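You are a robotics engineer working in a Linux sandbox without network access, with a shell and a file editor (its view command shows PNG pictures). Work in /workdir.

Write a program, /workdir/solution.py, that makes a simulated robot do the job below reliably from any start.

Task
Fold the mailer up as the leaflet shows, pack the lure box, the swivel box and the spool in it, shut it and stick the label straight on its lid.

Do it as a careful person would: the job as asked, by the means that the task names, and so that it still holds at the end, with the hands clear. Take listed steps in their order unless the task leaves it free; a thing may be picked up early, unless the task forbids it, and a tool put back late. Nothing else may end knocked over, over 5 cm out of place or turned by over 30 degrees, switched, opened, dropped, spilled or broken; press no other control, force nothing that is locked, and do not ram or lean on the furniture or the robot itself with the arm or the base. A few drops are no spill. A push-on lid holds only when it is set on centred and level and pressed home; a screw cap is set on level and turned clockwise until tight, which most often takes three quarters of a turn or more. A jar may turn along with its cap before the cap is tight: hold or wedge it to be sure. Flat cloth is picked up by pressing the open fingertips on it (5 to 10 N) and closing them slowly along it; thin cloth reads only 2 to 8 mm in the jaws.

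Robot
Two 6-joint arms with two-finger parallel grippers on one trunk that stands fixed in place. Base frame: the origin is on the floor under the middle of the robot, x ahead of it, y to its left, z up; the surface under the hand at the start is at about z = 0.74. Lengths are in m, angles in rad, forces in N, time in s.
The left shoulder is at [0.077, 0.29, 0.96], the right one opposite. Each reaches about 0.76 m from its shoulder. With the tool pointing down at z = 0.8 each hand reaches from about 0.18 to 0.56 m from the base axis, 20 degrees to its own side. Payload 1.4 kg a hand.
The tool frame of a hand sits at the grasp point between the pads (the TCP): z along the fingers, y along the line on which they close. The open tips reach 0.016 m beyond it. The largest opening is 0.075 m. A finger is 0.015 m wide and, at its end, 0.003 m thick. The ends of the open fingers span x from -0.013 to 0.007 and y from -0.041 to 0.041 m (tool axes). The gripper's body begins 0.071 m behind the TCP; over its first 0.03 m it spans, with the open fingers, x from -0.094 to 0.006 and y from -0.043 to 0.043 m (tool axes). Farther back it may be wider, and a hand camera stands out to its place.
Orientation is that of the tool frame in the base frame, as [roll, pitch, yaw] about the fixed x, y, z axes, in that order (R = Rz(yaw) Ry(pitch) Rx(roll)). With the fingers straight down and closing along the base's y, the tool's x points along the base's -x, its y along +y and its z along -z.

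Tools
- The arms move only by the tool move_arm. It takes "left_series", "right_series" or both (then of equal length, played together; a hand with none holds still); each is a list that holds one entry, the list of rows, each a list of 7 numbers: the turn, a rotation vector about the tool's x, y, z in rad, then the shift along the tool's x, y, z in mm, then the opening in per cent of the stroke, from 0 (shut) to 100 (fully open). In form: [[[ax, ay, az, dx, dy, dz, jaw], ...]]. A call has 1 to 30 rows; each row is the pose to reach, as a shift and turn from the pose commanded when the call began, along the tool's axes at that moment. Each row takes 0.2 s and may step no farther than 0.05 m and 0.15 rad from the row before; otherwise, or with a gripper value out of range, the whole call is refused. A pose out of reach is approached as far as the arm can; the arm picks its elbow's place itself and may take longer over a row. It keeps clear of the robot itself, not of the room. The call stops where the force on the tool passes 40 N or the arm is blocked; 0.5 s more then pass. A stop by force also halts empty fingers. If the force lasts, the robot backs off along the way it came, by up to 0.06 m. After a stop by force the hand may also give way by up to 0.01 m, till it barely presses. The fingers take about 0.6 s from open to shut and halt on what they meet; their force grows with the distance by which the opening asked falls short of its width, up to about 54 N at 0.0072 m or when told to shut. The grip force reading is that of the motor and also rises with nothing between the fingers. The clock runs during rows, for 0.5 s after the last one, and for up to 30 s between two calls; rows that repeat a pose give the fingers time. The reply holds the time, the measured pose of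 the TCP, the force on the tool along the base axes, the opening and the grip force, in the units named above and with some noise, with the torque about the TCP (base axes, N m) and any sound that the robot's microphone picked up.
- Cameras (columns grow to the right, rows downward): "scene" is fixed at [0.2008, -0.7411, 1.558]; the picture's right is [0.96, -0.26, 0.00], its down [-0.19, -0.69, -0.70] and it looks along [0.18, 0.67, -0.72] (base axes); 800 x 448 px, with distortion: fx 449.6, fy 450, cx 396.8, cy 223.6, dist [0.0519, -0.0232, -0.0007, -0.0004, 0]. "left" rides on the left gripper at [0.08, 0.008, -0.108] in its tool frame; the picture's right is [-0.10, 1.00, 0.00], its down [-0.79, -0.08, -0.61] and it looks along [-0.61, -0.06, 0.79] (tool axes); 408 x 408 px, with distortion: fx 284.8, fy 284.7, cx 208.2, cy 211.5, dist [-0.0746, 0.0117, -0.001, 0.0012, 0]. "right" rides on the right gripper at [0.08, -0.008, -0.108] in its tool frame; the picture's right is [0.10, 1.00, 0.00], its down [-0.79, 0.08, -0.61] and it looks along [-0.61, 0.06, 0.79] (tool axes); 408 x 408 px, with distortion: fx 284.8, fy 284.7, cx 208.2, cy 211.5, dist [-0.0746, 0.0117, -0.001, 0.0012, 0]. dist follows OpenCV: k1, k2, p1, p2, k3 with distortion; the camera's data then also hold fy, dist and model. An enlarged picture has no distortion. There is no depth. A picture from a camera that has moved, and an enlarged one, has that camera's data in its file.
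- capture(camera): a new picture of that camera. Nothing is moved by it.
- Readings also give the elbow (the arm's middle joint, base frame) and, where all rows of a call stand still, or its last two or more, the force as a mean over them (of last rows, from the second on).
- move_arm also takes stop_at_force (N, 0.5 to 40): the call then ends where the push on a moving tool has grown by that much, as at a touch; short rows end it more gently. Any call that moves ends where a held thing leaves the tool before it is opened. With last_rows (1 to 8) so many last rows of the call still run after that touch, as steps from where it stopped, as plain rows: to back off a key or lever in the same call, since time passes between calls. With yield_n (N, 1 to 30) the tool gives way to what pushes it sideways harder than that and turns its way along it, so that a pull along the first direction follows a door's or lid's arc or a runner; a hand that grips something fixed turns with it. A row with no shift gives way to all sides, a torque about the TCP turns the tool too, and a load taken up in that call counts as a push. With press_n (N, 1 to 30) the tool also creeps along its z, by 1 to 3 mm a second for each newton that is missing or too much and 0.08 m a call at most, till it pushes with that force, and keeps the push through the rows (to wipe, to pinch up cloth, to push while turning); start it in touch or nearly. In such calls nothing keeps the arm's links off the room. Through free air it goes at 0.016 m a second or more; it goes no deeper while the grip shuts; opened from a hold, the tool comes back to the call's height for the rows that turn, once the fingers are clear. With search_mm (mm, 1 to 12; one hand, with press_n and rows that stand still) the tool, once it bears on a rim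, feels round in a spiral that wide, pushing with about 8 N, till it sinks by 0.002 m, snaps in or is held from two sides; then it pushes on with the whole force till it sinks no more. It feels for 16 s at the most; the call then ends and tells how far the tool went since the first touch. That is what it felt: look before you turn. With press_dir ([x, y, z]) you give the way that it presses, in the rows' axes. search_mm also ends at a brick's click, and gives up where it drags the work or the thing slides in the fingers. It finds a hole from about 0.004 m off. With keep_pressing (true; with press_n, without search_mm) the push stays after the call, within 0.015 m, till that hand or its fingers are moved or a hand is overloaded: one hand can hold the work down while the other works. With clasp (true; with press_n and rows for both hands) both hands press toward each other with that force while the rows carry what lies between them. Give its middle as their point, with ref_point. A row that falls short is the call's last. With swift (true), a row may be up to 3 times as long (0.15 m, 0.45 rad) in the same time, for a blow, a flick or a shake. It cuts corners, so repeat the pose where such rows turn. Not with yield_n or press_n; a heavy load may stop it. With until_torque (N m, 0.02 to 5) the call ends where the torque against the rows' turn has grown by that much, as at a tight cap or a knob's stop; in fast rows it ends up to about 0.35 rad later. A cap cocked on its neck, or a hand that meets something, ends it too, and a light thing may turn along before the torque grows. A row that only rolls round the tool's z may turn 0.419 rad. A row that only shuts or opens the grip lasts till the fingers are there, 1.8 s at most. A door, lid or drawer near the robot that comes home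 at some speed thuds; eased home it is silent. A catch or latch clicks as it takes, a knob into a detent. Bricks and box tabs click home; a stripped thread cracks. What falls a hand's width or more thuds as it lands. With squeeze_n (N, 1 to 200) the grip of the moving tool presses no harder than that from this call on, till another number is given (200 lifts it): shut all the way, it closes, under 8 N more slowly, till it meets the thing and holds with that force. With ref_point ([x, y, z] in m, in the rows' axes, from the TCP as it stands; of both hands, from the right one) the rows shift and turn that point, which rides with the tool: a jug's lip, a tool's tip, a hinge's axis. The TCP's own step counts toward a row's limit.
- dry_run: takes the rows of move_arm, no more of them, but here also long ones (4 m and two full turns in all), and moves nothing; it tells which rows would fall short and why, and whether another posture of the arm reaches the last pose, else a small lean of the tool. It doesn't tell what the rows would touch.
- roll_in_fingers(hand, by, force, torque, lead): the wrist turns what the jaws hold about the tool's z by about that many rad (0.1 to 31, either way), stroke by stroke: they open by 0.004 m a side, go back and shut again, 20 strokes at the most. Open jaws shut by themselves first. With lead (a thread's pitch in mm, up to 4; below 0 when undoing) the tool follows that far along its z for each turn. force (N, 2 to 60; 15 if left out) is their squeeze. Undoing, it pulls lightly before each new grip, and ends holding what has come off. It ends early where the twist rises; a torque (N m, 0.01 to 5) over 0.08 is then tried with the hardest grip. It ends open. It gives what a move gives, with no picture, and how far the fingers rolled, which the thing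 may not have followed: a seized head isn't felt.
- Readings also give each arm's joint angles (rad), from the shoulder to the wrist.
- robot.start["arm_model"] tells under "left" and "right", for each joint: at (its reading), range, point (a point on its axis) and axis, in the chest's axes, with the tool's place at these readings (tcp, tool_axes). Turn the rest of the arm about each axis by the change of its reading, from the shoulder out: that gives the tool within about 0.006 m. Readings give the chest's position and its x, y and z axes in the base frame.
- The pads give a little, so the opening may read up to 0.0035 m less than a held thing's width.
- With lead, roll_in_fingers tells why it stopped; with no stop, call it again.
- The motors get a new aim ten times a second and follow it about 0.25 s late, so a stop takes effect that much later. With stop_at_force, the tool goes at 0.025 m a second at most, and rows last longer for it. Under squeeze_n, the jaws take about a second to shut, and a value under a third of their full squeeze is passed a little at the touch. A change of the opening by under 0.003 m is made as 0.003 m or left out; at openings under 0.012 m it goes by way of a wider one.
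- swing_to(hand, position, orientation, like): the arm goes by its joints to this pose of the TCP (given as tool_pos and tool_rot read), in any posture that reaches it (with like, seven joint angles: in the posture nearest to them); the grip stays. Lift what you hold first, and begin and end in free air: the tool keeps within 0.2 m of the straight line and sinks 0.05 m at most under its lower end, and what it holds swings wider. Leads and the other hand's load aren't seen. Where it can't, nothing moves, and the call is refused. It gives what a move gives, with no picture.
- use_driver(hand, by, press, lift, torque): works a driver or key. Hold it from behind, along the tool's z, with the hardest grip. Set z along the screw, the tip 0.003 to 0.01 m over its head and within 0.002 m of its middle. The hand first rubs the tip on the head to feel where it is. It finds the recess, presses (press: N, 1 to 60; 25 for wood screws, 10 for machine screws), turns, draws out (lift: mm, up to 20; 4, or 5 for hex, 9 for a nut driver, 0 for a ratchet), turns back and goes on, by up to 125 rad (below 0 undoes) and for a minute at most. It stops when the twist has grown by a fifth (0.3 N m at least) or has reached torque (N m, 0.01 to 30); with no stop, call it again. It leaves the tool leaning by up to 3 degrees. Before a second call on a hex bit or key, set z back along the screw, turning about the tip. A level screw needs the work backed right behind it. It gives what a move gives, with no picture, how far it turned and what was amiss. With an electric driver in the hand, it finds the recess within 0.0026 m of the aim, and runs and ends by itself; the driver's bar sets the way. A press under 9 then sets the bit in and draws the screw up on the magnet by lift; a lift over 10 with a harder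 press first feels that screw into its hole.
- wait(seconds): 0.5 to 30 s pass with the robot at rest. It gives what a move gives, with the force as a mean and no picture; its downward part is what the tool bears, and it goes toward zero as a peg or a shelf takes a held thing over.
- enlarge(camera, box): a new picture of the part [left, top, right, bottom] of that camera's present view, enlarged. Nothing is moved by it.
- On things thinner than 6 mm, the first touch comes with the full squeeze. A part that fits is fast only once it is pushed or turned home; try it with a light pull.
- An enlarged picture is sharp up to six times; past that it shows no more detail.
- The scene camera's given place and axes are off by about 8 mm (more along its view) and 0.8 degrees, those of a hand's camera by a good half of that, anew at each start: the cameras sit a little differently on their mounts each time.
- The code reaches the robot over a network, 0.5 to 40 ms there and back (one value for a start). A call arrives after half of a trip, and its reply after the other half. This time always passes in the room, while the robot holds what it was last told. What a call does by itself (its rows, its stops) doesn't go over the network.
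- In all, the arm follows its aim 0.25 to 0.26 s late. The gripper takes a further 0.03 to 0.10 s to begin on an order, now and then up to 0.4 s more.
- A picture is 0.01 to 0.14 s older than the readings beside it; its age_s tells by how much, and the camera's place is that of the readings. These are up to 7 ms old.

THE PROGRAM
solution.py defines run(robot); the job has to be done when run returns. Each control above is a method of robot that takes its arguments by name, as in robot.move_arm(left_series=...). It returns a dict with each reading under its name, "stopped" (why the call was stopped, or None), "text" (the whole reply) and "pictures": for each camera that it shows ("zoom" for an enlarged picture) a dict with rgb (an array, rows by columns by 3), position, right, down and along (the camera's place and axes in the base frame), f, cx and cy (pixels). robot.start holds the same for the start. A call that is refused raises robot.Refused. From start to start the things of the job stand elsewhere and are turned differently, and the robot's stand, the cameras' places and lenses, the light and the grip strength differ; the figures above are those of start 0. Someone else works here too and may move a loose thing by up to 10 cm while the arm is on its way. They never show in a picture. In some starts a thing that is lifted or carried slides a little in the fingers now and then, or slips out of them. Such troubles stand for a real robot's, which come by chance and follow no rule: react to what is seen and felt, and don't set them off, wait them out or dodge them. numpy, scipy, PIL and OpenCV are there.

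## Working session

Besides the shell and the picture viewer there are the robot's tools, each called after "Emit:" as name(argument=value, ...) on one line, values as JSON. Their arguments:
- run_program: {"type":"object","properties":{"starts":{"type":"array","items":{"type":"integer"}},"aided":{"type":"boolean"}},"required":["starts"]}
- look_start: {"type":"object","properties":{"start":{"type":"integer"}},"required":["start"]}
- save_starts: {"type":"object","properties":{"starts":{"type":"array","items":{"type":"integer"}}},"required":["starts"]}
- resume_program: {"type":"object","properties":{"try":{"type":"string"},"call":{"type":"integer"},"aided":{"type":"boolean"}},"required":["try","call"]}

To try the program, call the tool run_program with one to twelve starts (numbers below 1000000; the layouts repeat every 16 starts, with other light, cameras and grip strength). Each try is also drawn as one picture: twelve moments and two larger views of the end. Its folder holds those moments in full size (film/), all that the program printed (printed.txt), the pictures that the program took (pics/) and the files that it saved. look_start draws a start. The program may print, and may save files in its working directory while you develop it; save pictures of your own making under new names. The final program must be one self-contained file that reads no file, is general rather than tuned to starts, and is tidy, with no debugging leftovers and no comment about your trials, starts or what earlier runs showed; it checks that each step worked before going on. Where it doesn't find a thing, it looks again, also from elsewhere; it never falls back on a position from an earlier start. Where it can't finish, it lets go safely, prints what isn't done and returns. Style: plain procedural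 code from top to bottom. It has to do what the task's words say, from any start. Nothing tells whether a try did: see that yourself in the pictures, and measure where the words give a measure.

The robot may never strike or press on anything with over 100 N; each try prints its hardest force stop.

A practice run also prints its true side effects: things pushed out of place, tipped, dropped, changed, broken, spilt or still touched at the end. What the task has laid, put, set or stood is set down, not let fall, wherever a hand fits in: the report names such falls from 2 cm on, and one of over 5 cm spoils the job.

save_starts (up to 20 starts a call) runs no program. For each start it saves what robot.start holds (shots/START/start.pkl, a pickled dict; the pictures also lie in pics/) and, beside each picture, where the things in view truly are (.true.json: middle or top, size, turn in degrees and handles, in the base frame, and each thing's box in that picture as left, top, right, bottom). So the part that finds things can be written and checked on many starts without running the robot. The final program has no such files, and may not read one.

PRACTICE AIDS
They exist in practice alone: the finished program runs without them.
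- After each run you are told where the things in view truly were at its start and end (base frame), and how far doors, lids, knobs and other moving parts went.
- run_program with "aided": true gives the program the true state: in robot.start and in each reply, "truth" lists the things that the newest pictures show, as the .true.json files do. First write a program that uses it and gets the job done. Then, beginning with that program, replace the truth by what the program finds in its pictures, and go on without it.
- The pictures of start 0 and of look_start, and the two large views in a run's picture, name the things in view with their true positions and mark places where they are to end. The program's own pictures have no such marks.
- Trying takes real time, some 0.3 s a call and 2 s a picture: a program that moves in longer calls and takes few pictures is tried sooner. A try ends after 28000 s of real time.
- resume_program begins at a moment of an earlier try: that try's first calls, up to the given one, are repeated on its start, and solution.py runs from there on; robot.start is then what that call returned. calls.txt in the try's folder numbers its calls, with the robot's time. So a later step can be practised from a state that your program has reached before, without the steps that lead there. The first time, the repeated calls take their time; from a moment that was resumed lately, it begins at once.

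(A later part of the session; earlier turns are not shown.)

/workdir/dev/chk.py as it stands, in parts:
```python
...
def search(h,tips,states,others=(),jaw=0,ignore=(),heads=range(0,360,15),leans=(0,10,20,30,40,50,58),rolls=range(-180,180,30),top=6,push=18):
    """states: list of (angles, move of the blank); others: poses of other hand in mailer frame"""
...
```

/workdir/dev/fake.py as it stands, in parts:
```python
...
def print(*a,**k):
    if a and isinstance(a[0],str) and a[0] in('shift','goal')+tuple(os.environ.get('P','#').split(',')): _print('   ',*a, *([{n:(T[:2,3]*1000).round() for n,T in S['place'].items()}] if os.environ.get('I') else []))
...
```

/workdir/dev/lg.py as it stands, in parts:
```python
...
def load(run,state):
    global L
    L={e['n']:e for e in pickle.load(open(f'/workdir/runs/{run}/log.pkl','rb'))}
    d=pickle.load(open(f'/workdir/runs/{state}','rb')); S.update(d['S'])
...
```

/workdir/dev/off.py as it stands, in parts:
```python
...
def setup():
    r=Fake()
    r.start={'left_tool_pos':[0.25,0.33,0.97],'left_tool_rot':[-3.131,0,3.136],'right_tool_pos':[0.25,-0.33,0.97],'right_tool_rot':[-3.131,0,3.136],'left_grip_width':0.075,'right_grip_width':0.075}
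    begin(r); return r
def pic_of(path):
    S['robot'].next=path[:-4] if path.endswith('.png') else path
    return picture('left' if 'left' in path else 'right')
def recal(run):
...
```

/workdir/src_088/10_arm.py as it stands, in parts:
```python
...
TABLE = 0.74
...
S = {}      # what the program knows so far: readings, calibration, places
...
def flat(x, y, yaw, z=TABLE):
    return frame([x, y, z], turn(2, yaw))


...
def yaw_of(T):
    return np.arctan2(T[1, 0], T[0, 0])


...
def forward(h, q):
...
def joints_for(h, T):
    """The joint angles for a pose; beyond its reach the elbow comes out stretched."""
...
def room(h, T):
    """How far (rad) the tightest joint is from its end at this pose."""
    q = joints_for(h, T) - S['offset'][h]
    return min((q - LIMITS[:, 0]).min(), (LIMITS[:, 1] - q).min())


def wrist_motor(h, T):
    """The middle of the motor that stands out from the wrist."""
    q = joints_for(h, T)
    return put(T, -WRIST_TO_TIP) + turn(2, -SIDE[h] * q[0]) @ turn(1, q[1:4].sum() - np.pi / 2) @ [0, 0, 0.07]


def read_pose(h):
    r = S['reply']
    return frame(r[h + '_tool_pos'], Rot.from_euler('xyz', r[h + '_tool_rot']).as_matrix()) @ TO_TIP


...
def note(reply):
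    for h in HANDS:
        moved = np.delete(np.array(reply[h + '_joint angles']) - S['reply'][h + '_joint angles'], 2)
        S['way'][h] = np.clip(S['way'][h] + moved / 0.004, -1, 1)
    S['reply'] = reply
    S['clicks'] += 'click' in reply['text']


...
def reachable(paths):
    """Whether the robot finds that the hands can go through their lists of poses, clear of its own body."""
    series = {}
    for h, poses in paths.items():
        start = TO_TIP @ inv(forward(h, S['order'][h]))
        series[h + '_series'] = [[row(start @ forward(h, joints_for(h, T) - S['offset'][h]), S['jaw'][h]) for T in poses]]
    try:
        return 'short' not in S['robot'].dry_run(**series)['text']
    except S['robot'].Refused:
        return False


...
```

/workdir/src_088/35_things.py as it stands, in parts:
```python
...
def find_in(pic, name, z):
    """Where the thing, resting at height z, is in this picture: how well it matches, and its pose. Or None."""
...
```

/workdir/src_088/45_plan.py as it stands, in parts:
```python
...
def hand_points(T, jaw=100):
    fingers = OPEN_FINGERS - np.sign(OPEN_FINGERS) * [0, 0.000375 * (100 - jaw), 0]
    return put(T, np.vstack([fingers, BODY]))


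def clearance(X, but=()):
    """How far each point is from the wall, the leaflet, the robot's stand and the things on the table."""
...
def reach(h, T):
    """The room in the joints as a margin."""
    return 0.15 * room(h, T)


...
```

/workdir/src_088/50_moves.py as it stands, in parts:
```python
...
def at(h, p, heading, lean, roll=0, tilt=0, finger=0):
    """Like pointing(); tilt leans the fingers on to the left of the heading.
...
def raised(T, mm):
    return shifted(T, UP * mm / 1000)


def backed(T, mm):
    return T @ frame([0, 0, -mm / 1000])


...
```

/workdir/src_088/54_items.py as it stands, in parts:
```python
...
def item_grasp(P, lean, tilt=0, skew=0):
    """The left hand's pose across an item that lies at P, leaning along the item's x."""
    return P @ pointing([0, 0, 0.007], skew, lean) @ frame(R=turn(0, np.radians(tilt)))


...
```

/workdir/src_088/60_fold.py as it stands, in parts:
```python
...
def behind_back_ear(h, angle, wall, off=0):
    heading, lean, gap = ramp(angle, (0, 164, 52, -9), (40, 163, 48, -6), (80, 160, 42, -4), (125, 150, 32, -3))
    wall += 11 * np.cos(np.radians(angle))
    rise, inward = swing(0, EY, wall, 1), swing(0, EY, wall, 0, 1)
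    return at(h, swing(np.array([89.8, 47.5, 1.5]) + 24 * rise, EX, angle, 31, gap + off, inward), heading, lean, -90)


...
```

View /tmp/m.png

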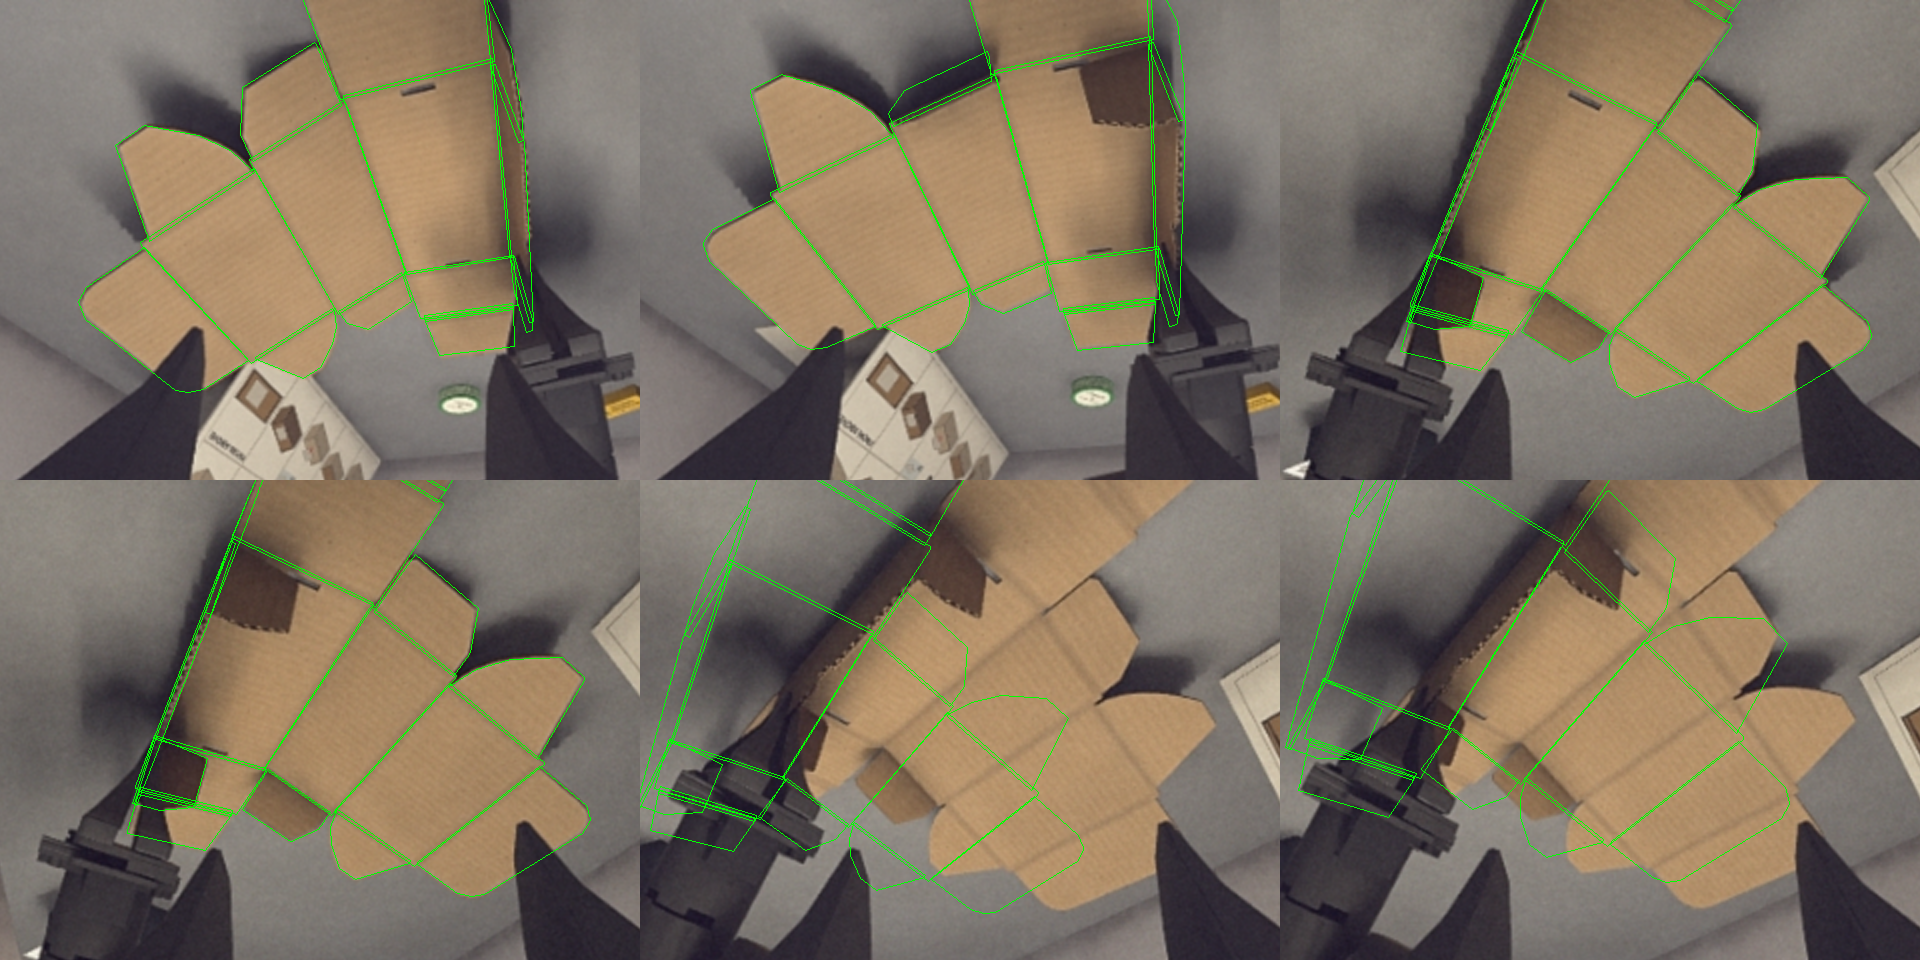

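View /tmp/m2.png

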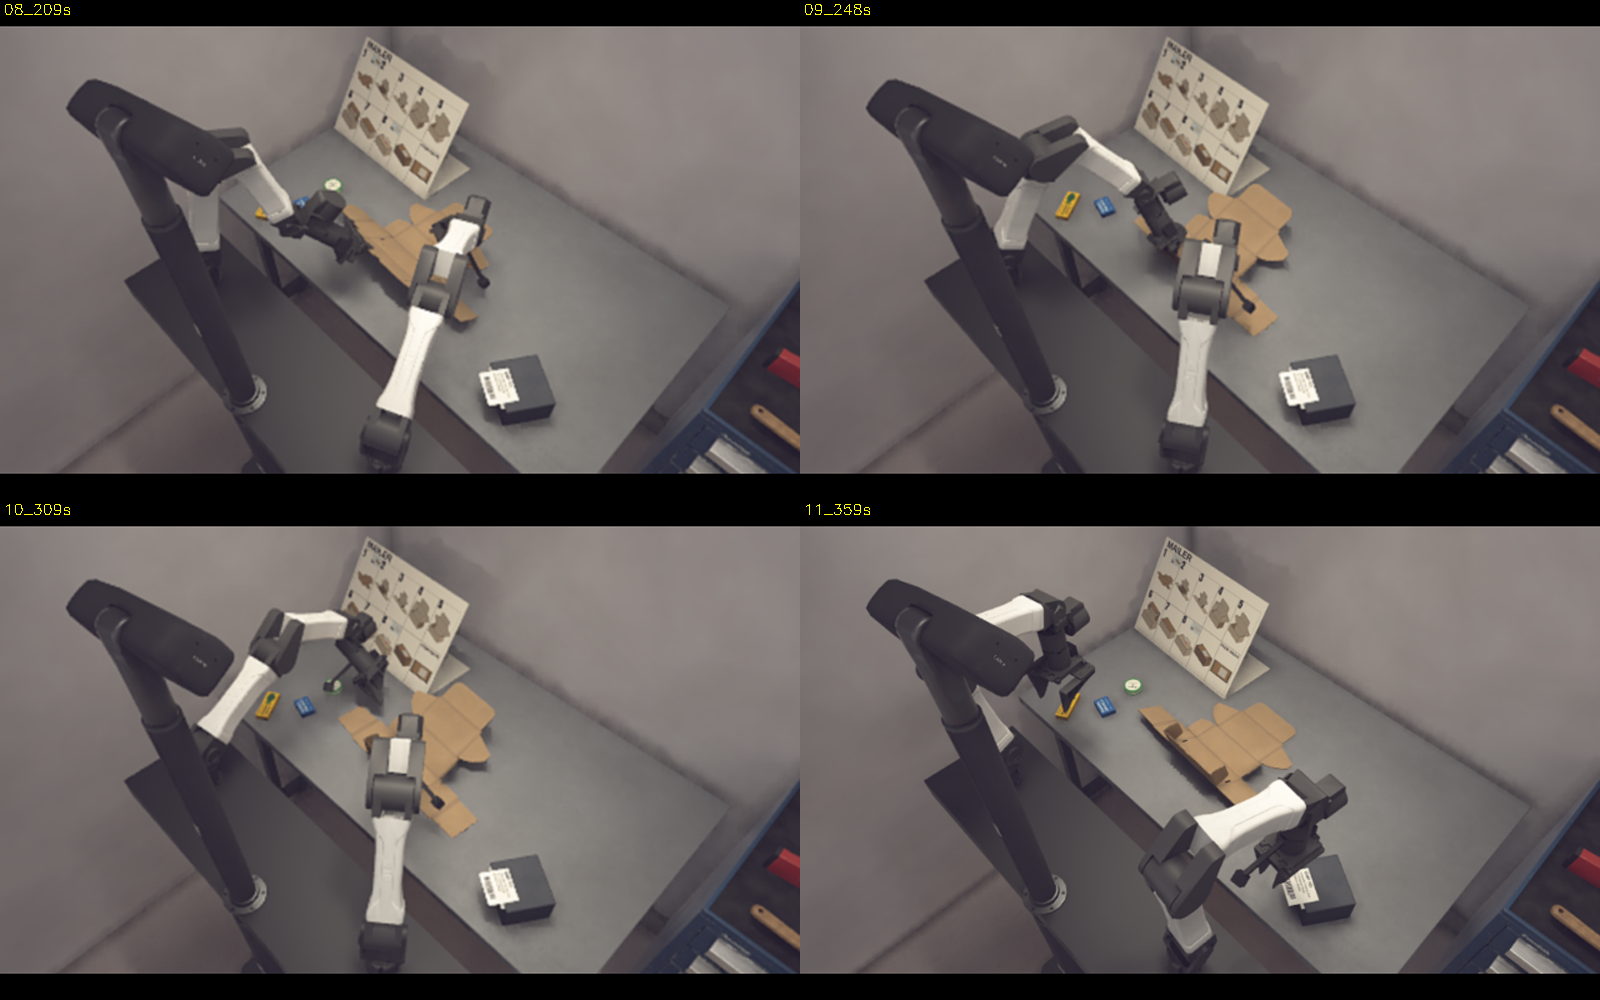

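```bash
cd /workdir; cat src/56_slide.py; cat > /tmp/t3.py <<'EOF'
exec(open('/workdir/dev/off.py').read())
fs=recal('088_start118')
print({k:(v[:2,3]*1000).round() for k,v in S['place'].items()},S['offset'])
S['box']=flat(0.472,0.056,np.radians(-97.5)); h='left'; wall=23
S['place']={}
y = 47.5 + min(22 / np.tan(np.radians(wall)), 50)
for T in [at(h, [166, y - 22, 62], 160, 50, -90),at(h, [156, y, 6], 164, 52, -90),at(h, [122, y, 6], 164, 52, -90)]+[behind_back_ear(h,e,wall) for e in (0,30,60,90,125)]:
    q=joints_for(h,T)-S['offset'][h]
    J=np.array([forward(h, q + 1e-4 * e)[:3, 3] - forward(h,q)[:3,3] for e in np.eye(6)]) / 1e-4
    print(T[:3,3].round(3),q.round(2),round(room(h,T),3),clearance(hand_points(T,0)).min().round(3),hand_points(T,0)[:,2].min().round(3))
EOF
python3 /tmp/t3.py; grep -h -A1 "back ear top" runs/08[0-7]*/out.txt runs/07[4-9]*/out.txt 2>/dev/null | grep "back ear top" | cut -c1-220 | tail -40
```

```text
# ---------------------------------------------------------------- sliding the blank into place
# Two fingertips push it, in opposite corners of its outline.
# They stand as upright as they can: leaning ones jam on the table.

EAR_CORNER, WING_CORNER = np.array([0.1385, 0.055, 0]), np.array([0.0875, 0.2105, 0])
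CORNER_PAIRS = [dict(zip(hands, (-EAR_CORNER * [s, 1, 1], opposite * [s, 1, 1])))
                for opposite in (WING_CORNER, EAR_CORNER) for s in (-1, 1) for hands in (HANDS, HANDS[::-1])]


def in_corners(M, corners, gap=0.006, z=(0, 0)):
    tips = {}
    for h, height in zip(HANDS, z):
        p = put(M, corners[h] + gap * np.sign(corners[h])) + height * UP
        heading, distance = bearing(h, p)
        tips[h] = pointing(p, heading, ramp(distance, (0.25, -3), (0.46, 0), (0.52, 12), (0.64, 40)))
    return tips


def push_cost(M, corners):
    """How awkward it is to push the blank by these corners."""
    tips = in_corners(M, corners)
    margins = [(tips['left'][1, 3] - tips['right'][1, 3] - 0.11) / 3]
    for h, T in tips.items():
        margins += [1.5 * (T[0, 3] - S['front edge'] - 0.008), (0.6 - bearing(h, T[:3, 3])[1]) / 3]
    if min(margins) > -0.03:
        margins += [m for h, T in tips.items() for m in (reach(h, T), clearance(hand_points(T, 0), ITEMS).min())]
    return 0.1 * tightness(margins)


def strokes_along(path):
    """The cheapest way to push the blank along the path: its cost, and the corners and poses of each stroke."""
    plans = [(0, [(corners, [])]) for corners in CORNER_PAIRS]
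    for M in path:
        costs = [push_cost(M, corners) for corners in CORNER_PAIRS]
        plans = [(total + cost, strokes[:-1] + [(strokes[-1][0], strokes[-1][1] + [M])]) for (total, strokes), cost in zip(plans, costs)]
        least, done = min(plans, key=lambda plan: plan[0])
        if len(done[-1][1]) > 3:
            plans = [min(plan, (least + 0.25 + 2 * cost, done + [(corners, [M])]), key=lambda plan: plan[0])
                     for plan, corners, cost in zip(plans, CORNER_PAIRS, costs)]
    return min(plans, key=lambda plan: plan[0])


def can_push(corners, path):
    tips = [in_corners(M, corners) for M in path[:-1:3] + path[-1:]]
    return reachable({h: [t[h] for t in tips] for h in HANDS})


def plan_slide(goal, but):
    """The strokes of a way to the goal on which the blank stays on the table and clear of things."""
    middle = frame([0, 0.03, 0])
    a, b = [np.r_[(M @ middle)[:2, 3], yaw_of(M)] for M in (S['box'], goal)]
    short, ways = wrap(b[2] - a[2]), []
    vias = [(a + b)[:2] / 2] + list(product(S['front edge'] + np.arange(0.1, 0.27, 0.03), np.arange(-0.16, 0.13, 0.04)))
    for angle, via, share in product([short, short - 2 * np.pi * np.sign(short)][:1 + (abs(short) > 2.2)], vias, (0.1, 0.5)):
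        knots = np.array([a, [*via, a[2] + share * angle], [*via, a[2] + (1 - share) * angle], [*b[:2], a[2] + angle]])
        run = np.r_[0, np.cumsum(np.linalg.norm(np.diff(knots, axis=0) * [1, 1, 0.15], axis=1) + 1e-6)]
        path = [flat(*ramp(t, *np.c_[run, knots])) @ inv(middle) for t in np.linspace(0, run[-1], int(run[-1] / 0.01) + 2)]
        gaps = clearance(np.vstack([put(M, OUTLINE) for M in path]), but).reshape(len(path), -1).min(1)
        ways.append((0.05 * tightness(gaps) + run[-1], path))
    plans = []
    for cost, path in sorted(ways, key=lambda way: way[0])[:60]:
        if sum(total < cost for total, _ in plans) < 3:
            pushing, strokes = strokes_along(path)
            plans.append((cost + pushing, strokes))
    plans = [strokes for _, strokes in sorted(plans, key=lambda plan: plan[0])]
    return next((strokes for strokes in plans[:10] if all(can_push(*stroke) for stroke in strokes)), plans[0])


def push_blank(corners, path):
    def both(stops, step):
        count = max(len(line(S['aim'][h], stops[h], step)) for h in HANDS)
        length = {h: np.linalg.norm(stops[h][:3, 3] - S['aim'][h][:3, 3]) + 1e-6 for h in HANDS}
        return play({h: line(S['aim'][h], stops[h], length[h] / (count - 0.01)) + [stops[h]] for h in HANDS})

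    above = in_corners(path[0], corners, 0.009, (0.045, 0.045))
    need(play({h: arc(h, S['aim'][h], above[h]) for h in HANDS}, {h: 0 for h in HANDS}))
    both(in_corners(path[0], corners, 0.009, (0.012, 0.012)), 0.02)
    both(in_corners(path[0], corners, 0.009, (-0.005, -0.005)), 0.004)
    z = np.array([hand(h)[2, 3] - TABLE for h in HANDS])
    tips = [in_corners(path[0], corners, gap, z) for gap in (0.009, 0.005, 0, -0.004, -0.006)]
    tips += [in_corners(M, corners, -0.006, z) for M in path + path[-1:]]
    steps = {h: np.diff([t[h][:3, 3] for t in tips[:1] + tips], axis=0) for h in HANDS}
    drag = {h: [*(2 * d / (np.linalg.norm(d, axis=1)[:, None] + 0.001) - 2.5 * UP)] for h, d in steps.items()}
    if play({h: [t[h] for t in tips + tips[-1:] * 3] for h in HANDS}, push={h: drag[h] + [-UP, -0.5 * UP] for h in HANDS}):
        print('  touch', z * 1000, [miss(h) for h in HANDS])
        S['box'] = path[-1]
        apart = in_corners(path[-1], corners, 0.008, z + 0.002)
        play({h: line(S['aim'][h], apart[h], 0.01) + [apart[h]] for h in HANDS}, push={h: np.zeros(3) for h in HANDS})
    play({h: line(S['aim'][h], raised(S['aim'][h], 60)) for h in HANDS})


def slide_to(goal):
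    """Slide the blank near enough to the goal for its front wall to be lifted and taken."""
    for stroke in range(8):
        error = np.abs(put(goal, OUTLINE) - put(S['box'], OUTLINE)).max()
        print('  slide', round(error * 1000), round(1000 * ease(front_poses())), round(1000 * past_edge(S['box'])))
        if error < 0.008 + 0.002 * stroke or (error < 0.035 + 0.004 * stroke and ease(front_poses()) > 0.01 - 0.001 * stroke
                                              and abs(past_edge(S['box']) + 0.002) > 0.01):
            return
        push_blank(*plan_slide(goal, ())[0])
        travel('left', aside('left'))
        look('right', doubt=2)
    raise Failed('the blank did not slide into place')


def front_poses():
    """The farthest poses of lifting and taking the front wall."""
    return ([('right', on_back_wall(), 0)] + [('left', at_front_edge(angle, 9), 100) for angle in (0, 25, 50, 80)]
            + [('left', fork('left', 34, 34, radius, -22, 80), 80) for radius in (94, 41)])


def taking_poses(h):
    return [(h, fork(h, 86, 0, 96, -21, 55), 55), (h, fork(h, 90, 0, 41, 0, 0), 0)]


def ear_poses(h):
    return [(h, T, 0) for T in (at(h, [156, 100, 6], 164, 52, -90), at(h, [122, 100, 6], 164, 52, -90), behind_back_ear(h, 125, 28),
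                                backed(before_front_ear(h, 0, 82, -16), 70), before_front_ear(h, 175, 82))]


def side_poses(h):
    return ([(h, shifted(on_side(h, *ramp(0, *ROLL)), along(h, 0.018 * EX)), 0)]
            + [(h, on_side(h, *ramp(t, *ROLL)), 60) for t in (9, 22, 31, 45)])


def back_poses():
    return [('right', behind_lid('right', angle, out), 0) for angle, out in ((22, 100), (22, 0), (58, 0), (80, 0), (98, 0))]


def folding_poses():
    return front_poses() + back_poses() + [pose for h in HANDS for pose in taking_poses(h) + ear_poses(h) + side_poses(h)]


def past_edge(M):
    """How far the blank's front edge is from the table's, where a finger is to lift it."""
    return put(M, [-0.034, -0.1205, 0])[0] - S['front edge']


def make_ready(overview):
    """Choose a place where both hands can fold the blank, and get the items out of the way."""
    map_table(overview)
    for name in ITEMS:
        if name not in S['place']:
            S['place'][name] = seek('left', name)
    if 'feeder' not in S['place']:
        S['place']['feeder'] = seek('right', 'label', FEEDER_TOP)
        travel('right', parked('right'))
    goal = best_place(folding_poses(), {}, (-102, -92, -82), ITEMS, lambda M: tightness(abs(past_edge(M) + 0.002) - 0.01))
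    hands = [hand_points(goal @ inv(S['box']) @ T, jaw) for _, T, jaw in folding_poses()]
    used = [X[X[:, 2] < TABLE + 0.035] for X in hands]
    for corners, path in plan_slide(goal, ITEMS):
        used += [put(M, slab) for M in path for slab in SLABS.values()]
        used += [T[:3, 3] + block((-12, 12), (-12, 12), (0,)) for M in path for T in in_corners(M, corners).values()]
    print('goal', goal[:2, 3] * 1000, np.degrees(yaw_of(goal)), S['front edge'], S['left edge'])
    clear_table(distances_from(used))
    travel('left', aside('left'))
    look('right', doubt=2)
    S['station'] = goal
cal True
{'swivel box': array([435., 397.]), 'spool': array([466., 210.]), 'lure box': array([432., 295.]), 'feeder': array([ 345., -350.])} {'left': array([ 0.03606295, -0.01608113,  0.03676047, -0.06259362,  0.01605378,
       -0.03516572]), 'right': array([-0.0244652 ,  0.00529814,  0.01205105,  0.02541386, -0.00465549,
        0.05149208])}
[0.569 0.211 0.802] [-0.14  1.25  0.77  1.04  0.69  0.21] 0.318 0.043 0.799
[0.589 0.198 0.746] [-0.12  1.64  0.2   1.26  0.65  0.14] -0.247 0.017 0.743
[0.585 0.164 0.746] [-0.06  1.63  0.24  1.16  0.66  0.24] -0.213 0.021 0.743
[0.56  0.166 0.747] [-0.06  1.34  0.82  0.87  0.66  0.23] 0.374 0.046 0.745
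[0.55  0.167 0.763] [-0.06  1.22  0.97  0.83  0.71  0.25] 0.516 0.056 0.76
[0.543 0.157 0.774] [-0.02  1.12  1.09  0.77  0.79  0.32] 0.636 0.063 0.772
[0.541 0.141 0.779] [0.03 1.05 1.17 0.7  0.9  0.45] 0.719 0.066 0.777
[0.544 0.122 0.774] [0.11 1.01 1.21 0.65 1.08 0.65] 0.762 0.068 0.773
[137] back ear top: M(458,69,741,y-93,t0) F=82 B=25 lbe~=1 rbe=131
[162] back ear top: M(459,69,741,y-93,t0) F=82 B=27 lbe=130 rfe=90 rbe~=66
[128] back ear top: M(473,65,741,y-94,t0) F=82 B=26 lfe=1 rbe=129
[156] back ear top: M(478,62,741,y-90,t0) F=80 B=23 lfe=1 lbe=130 rfe=90 rbe~=66
[165] back ear top: M(466,-24,741,y-102,t0) F=82 B=24 rbe=128
[193] back ear top: M(439,-46,741,y-101,t0) F=80 B=27 lbe=127 rfe=90 rbe~=65
[124] back ear top: M(424,30,741,y-100,t0) F=83 B=25 rbe=131
[152] back ear top: M(420,22,741,y-93,t0) F=80 B=25 lbe=127 rfe=90 rbe=66
[133] back ear top: M(470,-50,741,y-100,t0) F=81 B=25 rbe=128
[158] back ear top: M(471,-51,741,y-102,t0) F=81 B=31 lbe=20 rfe=90 rbe~=65
[177] back ear top: M(473,-52,741,y-103,t0) F=81 B=26 lfe=90 lbe=123 rfe=90 rbe~=65
[160] back ear top: M(479,64,741,y-109,t0) F=79 B=24 rbe=125
[196] back ear top: M(477,42,741,y-94,t0) F=80 B=27 lbe=131 rfe=96 rbe~=63
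[171] back ear top: M(424,101,741,y-106,t0) F=79 B=18 Lid=-2 lfe=1 rbe=46
[186] back ear top: M(426,102,741,y-105,t0) F=79 B=12 Lid=-2 lfe=1 rfe=91 rbe=121
[208] back ear top: M(412,71,741,y-97,t0) F=81 B=18 Lid=-1 lfe=1 lbe=125 lW=-1 rfe=91 rbe=47
[137] back ear top: M(410,16,741,y-99,t0) F=80 B=24 lfe=1 rbe=127
[165] back ear top: M(365,-57,741,y-104,t0) F=80 B=26 lfe=1 lbe=124 rfe=89 rbe~=65
[159] back ear top: M(406,-28,741,y-108,t0) F=81 B=24 lfe=1 rbe=128
[187] back ear top: M(396,-33,741,y-105,t0) F=80 B=26 lfe=1 lbe=123 rfe=90 rbe=65
[102] back ear top: M(451,91,741,y-98,t0) F=82 B=23 lfe=1 rbe=129
[130] back ear top: M(440,61,741,y-96,t0) F=81 B=25 lfe=1 lbe=128 rfe=90 rbe~=65
[146] back ear top: M(417,68,741,y-103,t0) F=80 B=21 lfe=1 rbe=124
[174] back ear top: M(415,55,741,y-99,t0) F=80 B=26 lfe=1 lbe=128 rfe=90 rbe=55
[124] back ear top: M(450,-37,741,y-98,t0) F=82 B=25 rbe=131
[149] back ear top: M(451,-36,741,y-98,t0) F=82 B=26 lbe=128 rfe=90 rbe~=66
[160] back ear top: M(404,41,741,y-109,t0) F=82 B=25 rbe=126
[188] back ear top: M(398,10,741,y-107,t0) F=81 B=26 lbe=125 rfe=92 rbe~=64
[122] back ear top: M(487,65,741,y-89,t0) F=81 B=26 rbe=128
[147] back ear top: M(488,65,741,y-89,t0) F=81 B=25 lbe=131 rfe=90 rbe~=65
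[223] back ear top: M(417,113,741,y-105,t0) F=81 B=15 Lid=-2 rbe=124
[251] back ear top: M(413,81,741,y-99,t0) F=80 B=15 Lid~=-2 lbe=-2 lW=-1 rfe=91 rbe~=63
[266] back ear top: M(414,80,741,y-99,t0) F=80 B=16 Lid=-2 lfe=91 lbe=-2 lW=-1 rfe=91 rbe~=63
[275] back ear top: M(414,80,741,y-99,t0) F=80 B=18 Lid=-1 lfe=91 lbe=128 lW=-1 rfe=91 rbe~=63
[133] back ear top: M(444,39,741,y-102,t0) F=81 B=24 lfe=1 rbe=127
[161] back ear top: M(443,37,741,y-99,t0) F=80 B=27 lfe=1 lbe=131 rfe=90 rbe~=64
[130] back ear top: M(418,-95,741,y-96,t0) F=80 B=26 rbe=129
[158] back ear top: M(405,-108,741,y-94,t0) F=80 B=27 lbe=124 rfe=90 rbe~=65
[115] back ear top: M(462,-10,741,y-97,t0) F=82 B=25 rbe=132
[140] back ear top: M(465,-10,741,y-97,t0) F=81 B=23 lbe=124 rfe=90 rbe~=67
```

```bash
cd /workdir; cat > /tmp/t4.py <<'EOF'
exec(open('/workdir/dev/off.py').read())
fs=recal('088_start113')
print({k:(v[:2,3]*1000).round() for k,v in S['place'].items()},S['offset'],S['front edge'],S['left edge'])
print([os.path.basename(f)[:-4] for f in fs[24:]])
for f in fs[24:28]+fs[-11:]:
    if 'left' not in f: continue
    pic=pic_of(f)
    r=find_in(pic,'swivel box',TABLE)
    T=pic['hand']
    print(os.path.basename(f),'hand',T[:3,3].round(3),'z',T[:3,2].round(2),'q',pic['q'].round(2),r and (round(r[0],2),r[1][:2,3].round(3),np.degrees(yaw_of(r[1])).round()))
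for P in (flat(0.321,0.222,np.radians(-17)),):
  for T in (item_grasp(P,34),raised(item_grasp(P,34),32),raised(backed(item_grasp(P,34),70),20)):
    print((joints_for('left',T)-S['offset']['left']).round(2),room('left',T),hand_points(T)[:,0].min(),wrist_motor('left',T))
EOF
python3 /tmp/t4.py; grep -h -o "out of reach[^\n]*" -r runs/08[0-7]*/out.txt runs/07*/out.txt 2>/dev/null | cut -c1-200 | sort | uniq -c | sort -rn | head -20; sed -n 225,245p runs/088_start113/calls.txt | tr '\n' ';'; tail -12 runs/088_start113/calls.txt | tr '\n' ';'
```

```text
cal True
{'swivel box': array([406., 154.]), 'spool': array([566.,  91.]), 'lure box': array([582., 218.]), 'feeder': array([ 340., -488.])} {'left': array([-0.00054343,  0.00443302,  0.00705446, -0.01957202, -0.01169534,
        0.00993709]), 'right': array([-0.00686642, -0.01049858,  0.02067744, -0.02689617, -0.00997492,
       -0.00280388])} 0.22297642403261134 0.4600000000000011
['092_left', '094_left', '108_left', '111_right', '124_right', '136_right', '151_left', '161_left', '174_right', '189_right', '203_left', '218_left', '235_left', '246_right', '263_right', '271_right', '281_left', '283_left', '291_left', '293_left', '295_left', '297_left', '300_left', '302_left', '304_left', '306_left', '317_left', '319_left']
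092_left.png hand [0.506 0.305 0.869] z [ 0.04  0.   -1.  ] q [-0.01  0.9   0.88  1.33  1.58 -0.01] None
094_left.png hand [0.549 0.195 0.826] z [ 0.46  0.3  -0.83] q [0.31 0.71 1.44 0.6  2.03 0.79] None
108_left.png hand [0.41  0.378 0.87 ] z [ 0.01 -0.02 -1.  ] q [-0.23  0.54  1.5   1.11  1.57 -0.01] None
283_left.png hand [0.308 0.234 0.824] z [ 0.54 -0.15 -0.83] q [ 0.26 -0.28  2.72  0.11  1.58 -0.02] (np.float64(0.91), array([0.342, 0.223]), np.float64(-14.0))
291_left.png hand [0.331 0.228 0.869] z [-0.   -0.01 -1.  ] q [ 0.25  0.26  1.9   0.99  1.57 -0.02] None
293_left.png hand [0.312 0.257 0.954] z [-0.01 -0.01 -1.  ] q [ 0.24  0.09  1.77  1.3   1.57 -0.47] None
295_left.png hand [0.257 0.091 0.971] z [-0.01 -0.01 -1.  ] q [0.75 0.21 1.56 1.39 1.56 0.38] (np.float64(0.94), array([0.271, 0.197]), np.float64(-19.0))
297_left.png hand [0.42  0.103 1.051] z [ 0.42 -0.11 -0.9 ] q [0.52 0.33 1.1  1.29 1.7  0.24] None
300_left.png hand [0.417 0.312 1.061] z [ 0.4   0.16 -0.9 ] q [0.01 0.13 1.3  1.3  1.75 0.35] None
302_left.png hand [0.307 0.321 1.021] z [ 0.2   0.12 -0.97] q [-0.09 -0.13  1.7   1.37  1.69  0.46] None
304_left.png hand [0.247 0.33  0.971] z [-0.01 -0.   -1.  ] q [-0.16 -0.14  1.92  1.38  1.58  0.  ] (np.float64(0.9), array([0.269, 0.195]), np.float64(-24.0))
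306_left.png hand [0.272 0.195 0.837] z [-0.01 -0.01 -1.  ] q [0.43 0.16 2.16 0.83 1.57 0.09] (np.float64(0.96), array([0.27 , 0.196]), np.float64(-20.0))
317_left.png hand [0.311 0.226 0.87 ] z [ 0.   -0.01 -1.  ] q [ 0.28  0.18  1.99  0.97  1.57 -0.02] (np.float64(0.95), array([0.321, 0.222]), np.float64(-16.0))
319_left.png hand [0.285 0.233 0.824] z [ 0.53 -0.16 -0.83] q [ 0.29 -0.39  2.79  0.16  1.58  0.  ] (np.float64(0.91), array([0.32 , 0.222]), np.float64(-15.0))
[ 0.29  0.2   2.8  -0.44  1.58 -0.02] 0.25724306662727026 0.15181718734729058 [0.31403358 0.22463342 0.96188061]
[ 0.29  0.01  2.76 -0.21  1.58 -0.02] 0.29160629530707016 0.15181718734729058 [0.31403358 0.22463342 0.99388061]
[ 0.29 -0.4   2.8   0.16  1.58 -0.02] 0.2570395751881418 0.11438406903100082 [0.27663262 0.2361855  1.03991276]
     29 out of reach, approached as far as the arm ca
```

```bash
cd /workdir; cat > /tmp/t5.py <<'EOF'
exec(open('/workdir/dev/off.py').read())
import pickle,re
setup()
seen=0
for f in sorted(glob.glob('/workdir/runs/0[78]*/log.pkl')):
    try: L=pickle.load(open(f,'rb'))
    except Exception as e: continue
    last=-9
    for e in L:
        t=e['r'].get('text','') if isinstance(e['r'],dict) else ''
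        m=re.search(r'out of reach[^\n]*',t)
        if m and e['name']=='move_arm':
            if e['n']-last>8:
                S['reply']=e['r']
                h='left' if 'left' in m[0] else 'right'
                T=read_pose(h); X=hand_points(T,0); i=X[:,0].argmin()
                q=np.delete(e['r'][h+'_joint angles'],2)
                print(f.split('/')[3],e['n'],m[0][50:230].replace('the robot','R'),'| tip',T[:3,3].round(3),'minx',X[i].round(3),'q',q.round(2))
            last=e['n']
EOF
python3 /tmp/t5.py | cut -c1-330 | tail -50
```

```text
073_start14 106 w 7 (row 7: the arm would meet R's body; short by 0.004 m and 0.0 rad) | tip [ 0.405 -0.132  0.769] minx [ 0.164 -0.168  0.868] q [ 0.48  0.82  2.79 -1.49  1.86  1.9 ]
073_start2 90 w 8 (row 8: joint 6 at its end (1 is at the shoulder); short by 0.005 m and 0.017 rad) | tip [ 0.405 -0.078  0.751] minx [ 0.17  -0.097  0.868] q [ 0.71  0.75  2.62 -1.08  2.08  2.05]
075_start17 242 w 1 (row 1: the arm can't take that pose from this posture; short by 0.0 m and 0.052 rad) | tip [ 0.374 -0.117  0.768] minx [ 0.21  -0.096  0.846] q [0.64 0.44 2.18 0.19 1.98 0.85]
075_start19 261 w 13 (row 13: the arm would meet R's body; short by 0.007 m and 0.017 rad) | tip [ 0.352 -0.207  0.9  ] minx [ 0.234 -0.203  1.04 ] q [0.33 0.26 1.78 1.03 1.63 0.09]
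075_start21 412 w 5 (row 5: joint 4 at its end (1 is at the shoulder); short by 0.023 m and 0.07 rad) | tip [ 0.399 -0.285  0.913] minx [ 0.276 -0.281  1.049] q [ 0.06  0.32  1.64  1.06  1.57 -0.13]
075_start21 426 w 3 (row 3: joint 4 at its end (1 is at the shoulder); short by 0.01 m and 0.035 rad) | tip [ 0.398 -0.285  0.913] minx [ 0.276 -0.282  1.049] q [ 0.06  0.32  1.65  1.06  1.57 -0.13]
075_start21 440 w 4 (row 4: the arm would meet R's body; short by 0.007 m and 0.0 rad) | tip [ 0.398 -0.285  0.913] minx [ 0.275 -0.282  1.049] q [ 0.06  0.32  1.65  1.06  1.57 -0.13]
075_start23 288 w 17 (row 17: the arm would meet the other arm; short by 0.006 m and 0.0 rad) | tip [ 0.313 -0.234  0.897] minx [ 0.199 -0.237  1.041] q [0.24 0.1  1.98 1.   1.55 0.02]
075_start25 418 w 25 (row 25: the arm would meet the other arm; short by 0.008 m and 0.017 rad) | tip [ 0.432 -0.218  0.913] minx [ 0.302 -0.216  1.043] q [0.22 0.43 1.49 1.05 1.58 0.04]
075_start28 325 w 5 (row 5: the arm would meet R's body; short by 0.009 m and 0.035 rad) | tip [0.349 0.057 0.768] minx [0.182 0.045 0.844] q [1.   0.74 1.64 0.48 2.04 1.01]
075_start28 564 w 5 (row 5: the arm would meet the other arm; short by 0.004 m and 0.0 rad) | tip [ 0.425 -0.188  0.912] minx [ 0.301 -0.192  1.047] q [0.31 0.48 1.42 1.12 1.6  0.04]
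075_start31 397 w 1 (row 1: joint 4 at its end (1 is at the shoulder); short by 0.017 m and 0.087 rad) | tip [ 0.426 -0.261  0.913] minx [ 0.295 -0.264  1.041] q [ 0.1   0.36  1.59  1.    1.53 -0.09]
075_start31 411 w 2 (row 2: joint 4 at its end (1 is at the shoulder); short by 0.024 m and 0.087 rad) | tip [ 0.426 -0.26   0.913] minx [ 0.294 -0.264  1.041] q [ 0.1   0.36  1.59  1.    1.53 -0.09]
076_start31 445 w 9 (row 9: joint 4 at its end (1 is at the shoulder); short by 0.011 m and 0.017 rad) | tip [ 0.426 -0.261  0.913] minx [ 0.294 -0.264  1.041] q [ 0.1   0.36  1.59  1.    1.53 -0.09]
084_start35 268 w 16 (row 16: the arm would meet R's body; short by 0.01 m and 0.017 rad) | tip [ 0.247 -0.333  0.955] minx [ 0.144 -0.34   1.069] q [-0.13 -0.13  1.99  1.3   1.62 -0.  ]
084_start39 277 w 9 (row 9: the arm would meet R's body; short by 0.004 m and 0.017 rad) | tip [ 0.246 -0.333  0.951] minx [ 0.142 -0.345  1.064] q [-0.18 -0.13  2.    1.28  1.55 -0.04]
084_start44 264 w 5 (row 5: the arm would meet R's body; short by 0.005 m and 0.017 rad) | tip [0.35  0.053 0.763] minx [0.184 0.041 0.84 ] q [0.99 0.75 1.65 0.48 2.04 1.  ]
084_start46 221 w 5 (row 5: the arm would meet R's body; short by 0.008 m and 0.017 rad) | tip [ 0.359 -0.14   0.773] minx [ 0.189 -0.133  0.841] q [ 0.61  0.3   2.41 -0.02  1.95  0.74]
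084_start46 264 w 8 (row 8: the arm would meet R's body; short by 0.004 m and 0.017 rad) | tip [ 0.271 -0.33   0.953] minx [ 0.154 -0.336  1.095] q [-0.12 -0.14  1.99  1.21  1.6   0.01]
084_start46 284 w 9 (row 9: joint 4 at its end (1 is at the shoulder); short by 0.005 m and 0.0 rad) | tip [ 0.272 -0.331  0.955] minx [ 0.154 -0.335  1.096] q [-0.12 -0.14  1.98  1.21  1.6   0.01]
```

```bash
cd /workdir; cat src/75_label.py; cat dev/sub.py; cat dev/fk.sh; python3 - <<'EOF'
import pickle,glob,collections
c=collections.Counter()
for f in glob.glob('/workdir/runs/084*/log.pkl'):
    for e in pickle.load(open(f,'rb')):
        if e['name']=='dry_run': c[e['r']['text'][:300]]+=1
for k,v in c.most_common(8): print(v,k)
EOF
```

```text
# ---------------------------------------------------------------- the label
# Its near strip stands out from the feeder. The fingers hold that strip, bent up against the rest.

LID = 75        # the height of the shut mailer (mm)
LABEL_SPOT = frame([0.012, 0, LID / 1000])


def label_bend(L, dip):
    """The frame on the bend of a label that lies at L, with the near strip raised by this angle."""
    return L @ frame([0, -0.011, 0], turn(0, -np.radians(dip)))


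def label_pinch(L, across, dip, gap=4.5):
    """The right hand's pose with its fingers over and under the near strip, their tips `gap` mm short of the bend."""
    R = turn(2, np.radians(90 + across)) @ turn(1, -np.pi / 2) @ turn(2, -np.pi / 2) @ np.diag([-1.0, 1, -1])
    return label_bend(L, dip) @ frame([0, -gap / 1000, 0], R)


def choose_pinch(L):
    """The angles of a pinch that the right hand reaches both at the feeder and on the lid."""
    def ways(angles):
        T, laid = label_pinch(L, *angles), label_pinch(S['box'] @ LABEL_SPOT, *angles)
        return [raised(backed(T, 40), 40), backed(T, 28), T, raised(T, 90), raised(laid, 70), laid, backed(laid, 40)]

    def merit(angles):
        return min(0.025, *(reach('right', T) for T in ways(angles))) - 0.0002 * (abs(angles[0] - 12) + 1.5 * angles[1])

    ranked = sorted([*product((-8, 2, 12, 22), (35, 45, 55)), (32, 55)], key=merit, reverse=True)
    return next((angles for angles in ranked[:7] if reachable({'right': ways(angles)})), ranked[0])


def twisted(L, T, angle, mm=0):
    """The pose T turned so that the right end of a label at L rises by this angle, and raised."""
    return raised(frame(T[:3, 3], L[:3, :3] @ turn(1, -np.radians(angle)) @ L[:3, :3].T @ T[:3, :3]), mm)


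def twist_off(L, T, most):
    """Twist the pinched label by this angle so that it comes off its backing. False if it holds on."""
    h = 'right'
    follow(h, [twisted(L, T, a) for a in np.repeat(np.linspace(3, most, 5), 4)], np.linspace(0 * UP, 2.5 * UP, 3))
    follow(h, [twisted(L, T, share * most, mm) for share, mm in ((1, 12), (1, 12), (0.5, 14), (0, 15))], [0 * UP], rest=2)
    print('  twisted', miss(h)); snap2('twisted', h)
    if miss(h)[2] > -7:
        go(h, raised(T, 30), rest=1)
    return miss(h)[2] > -7


def take_label():
    """Pinch the label's free strip and twist it off the feeder. Returns the angles of the pinch."""
    h, gap = 'right', 4.5
    for attempt in range(6):
        L = S['place']['feeder'] = seek(h, 'label', FEEDER_TOP, S['place']['feeder'])
        angles = choose_pinch(L)
        T = label_pinch(L, *angles, gap)
        travel(h, raised(backed(T, 40), 40), jaw=46)
        go(h, backed(T, 28), rest=1)
        go(h, T, step=0.01, rest=1)
        width = grip(h, 0)
        print('  label', angles, gap, width, miss(h)); snap2('pinch', h)
        if width < 0.001 and twist_off(L, frame(hand(h)[:3, 3], T[:3, :3]), 11 + 2 * attempt):
            go(h, raised(T, 90))
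            return angles
        gap += 3 if width >= 0.001 else -1.5
        go(h, T, push=np.zeros(3), jaw=46, rest=3)
        go(h, backed(T, 30), raised(backed(T, 40), 60))
    raise Failed('the label did not come off the feeder')


def held_label(pic, angles):
    """The frame of the label's bend as the right hand holds it, or None if it is not seen there."""
    image = cv2.morphologyEx(colour_of(pic, 'label'), cv2.MORPH_CLOSE, np.ones((7, 7)))
    evidence = (2 * image - 1) * (pic['hidden'] == 0)
    meant = hand('right') @ inv(label_pinch(np.eye(4), *angles)) @ label_bend(np.eye(4), angles[1])

    def bend(v):
        return meant @ flat(*v[:3], 0)

    def parts(v):
        strip = block((-38, 38), (-22, 0), (0,))
        strip[0] = turn(0, v[4]) @ strip[0]
        return [put(bend(v), strip), put(bend(v) @ frame(R=turn(0, v[3])), block((-38, 38), (0, 44), (0,)))]

    guesses = product((-0.005, 0, 0.005), (-0.005, 0, 0.005), (-0.1, 0, 0.1), np.arange(-0.2, 1.7, 0.2), (0.5,))
    guess = max(guesses, key=lambda v: evidence[shade(pic, parts(v)) > 0].sum())
    v, share = fit_shape(pic, image, parts, guess, [0.004, 0.004, 0.1, 0.3, 0.3], (5, 3, 3))
    print('  held label', v[:2] * 1000, np.degrees(v[2:]), round(share, 2)); draw('held', pic, parts(v))
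    return bend(v) if share > 0.6 else None


def laid_label():
    """Where the label lies on the lid, in the mailer's frame, or None."""
    look('left', doubt=2)
    T = find_best([S['picture']], 'label', TABLE + LID / 1000)
    print('  label at', None if T is None else ((inv(S['box']) @ T)[:3, 3] * 1000, np.degrees(wrap(yaw_of(inv(S['box']) @ T), np.pi))))
    return None if T is None or np.linalg.norm((T - S['box'])[:2, 3]) > 0.07 else inv(S['box']) @ T


def on_lid_at(x, y, lean):
    """The left hand's pose with its fingertips at this point of the shut lid."""
    return at('left', [-x, y, LID], 175, lean)


def leave_label():
    """The left hand pins the label while the right one opens and draws away. A finger that the glue holds is twisted free."""
    h, T = 'right', S['aim']['right']
    travel('left', raised(on_lid_at(8, 8, 40), 50), jaw=0)
    hold('left', on_lid_at(8, 8, 40), 13)
    T = shifted(T, 0.007 * T[:3, 1] * np.sign(T[2, 1]))
    play({h: [T] * 5}, {h: 19}, {h: np.zeros((1, 3))})
    for angle in (16, -16, 26, -26):
        pinned = miss('left')[1]
        move(h, shifted(T, along(h, [0, -0.015, 0.002])), step=0.004, rest=1)
        see('drawn'); print('  drawn', miss(h), miss('left'), pinned)
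        if miss(h)[1] + pinned - miss('left')[1] < 7:
            break
        move(h, T, step=0.008)
        play({h: [twisted(S['box'], T, share * angle, 8 * share) for share in (0.2, 0.4, 0.6, 0.8, 1, 1, 1, 1, 0.7, 0.35, 0)]})
    move(h, shifted(T, along(h, [0, -0.034, 0.004])), step=0.004)
    move(h, shifted(T, along(h, [0.02, -0.04, 0.06])))
    travel(h, aside(h))
    let_go('left', 50)


def lay_label(angles):
    """Bring the label down straight on the lid."""
    h = 'right'
    T = label_pinch(S['box'] @ LABEL_SPOT, *angles)
    travel(h, raised(T, 85))
    go(h, raised(T, 45), rest=1)
    for _ in range(3):
        look('left')
        bend = held_label(S['picture'], angles)
        if bend is not None:
            break
    need(bend is not None, 'the label is not in the fingers')
    T = label_bend(S['box'] @ LABEL_SPOT, angles[1]) @ inv(bend) @ hand(h)
    move(h, raised(T, 38), raised(T, 22), step=0.008)
    move(h, T, step=0.004, rest=1)
    move(h, T, push=-2 * UP, rest=2); print('  laid', miss(h))
    mark('D')


def press_label():
    h = 'left'
    L = laid_label()
    centre = 1000 * (LABEL_SPOT if L is None else L)[:2, 3]
    travel(h, raised(on_lid_at(*centre, 25), 40), jaw=0)
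    for y, x in product((22, 0, -22), (-24, 0, 24)):
        T = on_lid_at(centre[0] + x, centre[1] + y, 25)
        way = line(S['aim'][h], raised(T, 10)) + [raised(T, 6), raised(T, 2), T]
        follow(h, way + [T, T, T, raised(T, 4), raised(T, 10)], np.outer([0] * len(way) + [4, 8, 8, 0], -UP), rest=0)
    go(h, raised(S['aim'][h], 50))


def stick_label():
    travel('left', aside('left'))
    angles = take_label()
    mark('L')
    lay_label(angles)
    leave_label()
    press_label()
    L = laid_label()
    need(L is not None and abs(wrap(yaw_of(L), np.pi)) < 0.1, 'the label is not straight on the lid')
def sub(p,a,b):
    p='/workdir/'+p; s=open(p).read(); assert s.count(a)>=1,(p,a); open(p,'w').write(s.replace(a,b))
def cut(p,a,b,new):
    p='/workdir/'+p; s=open(p).read(); i=s.index(a); j=s.index(b,i) if b else len(s); open(p,'w').write(s[:i]+new+s[j:])
#!/bin/bash
# fk.sh "1 2 3" "4 5 6"
cd /workdir; i=0; for k in "$@"; do i=$((i+1)); timeout 500 python3 dev/fake.py $k > /tmp/fk$i.txt 2>&1 & done; wait
for j in $(seq $i); do cat /tmp/fk$j.txt; done | sed -E 's/([0-9]\.[0-9]{2})[0-9]{6,}/\1/g; s/    shift//; s/ease/e/' | tr '\n' '|' | sed 's/    goal/\n goal/g' | cut -c1-${W:-700}; echo
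52 every row is in reach
```

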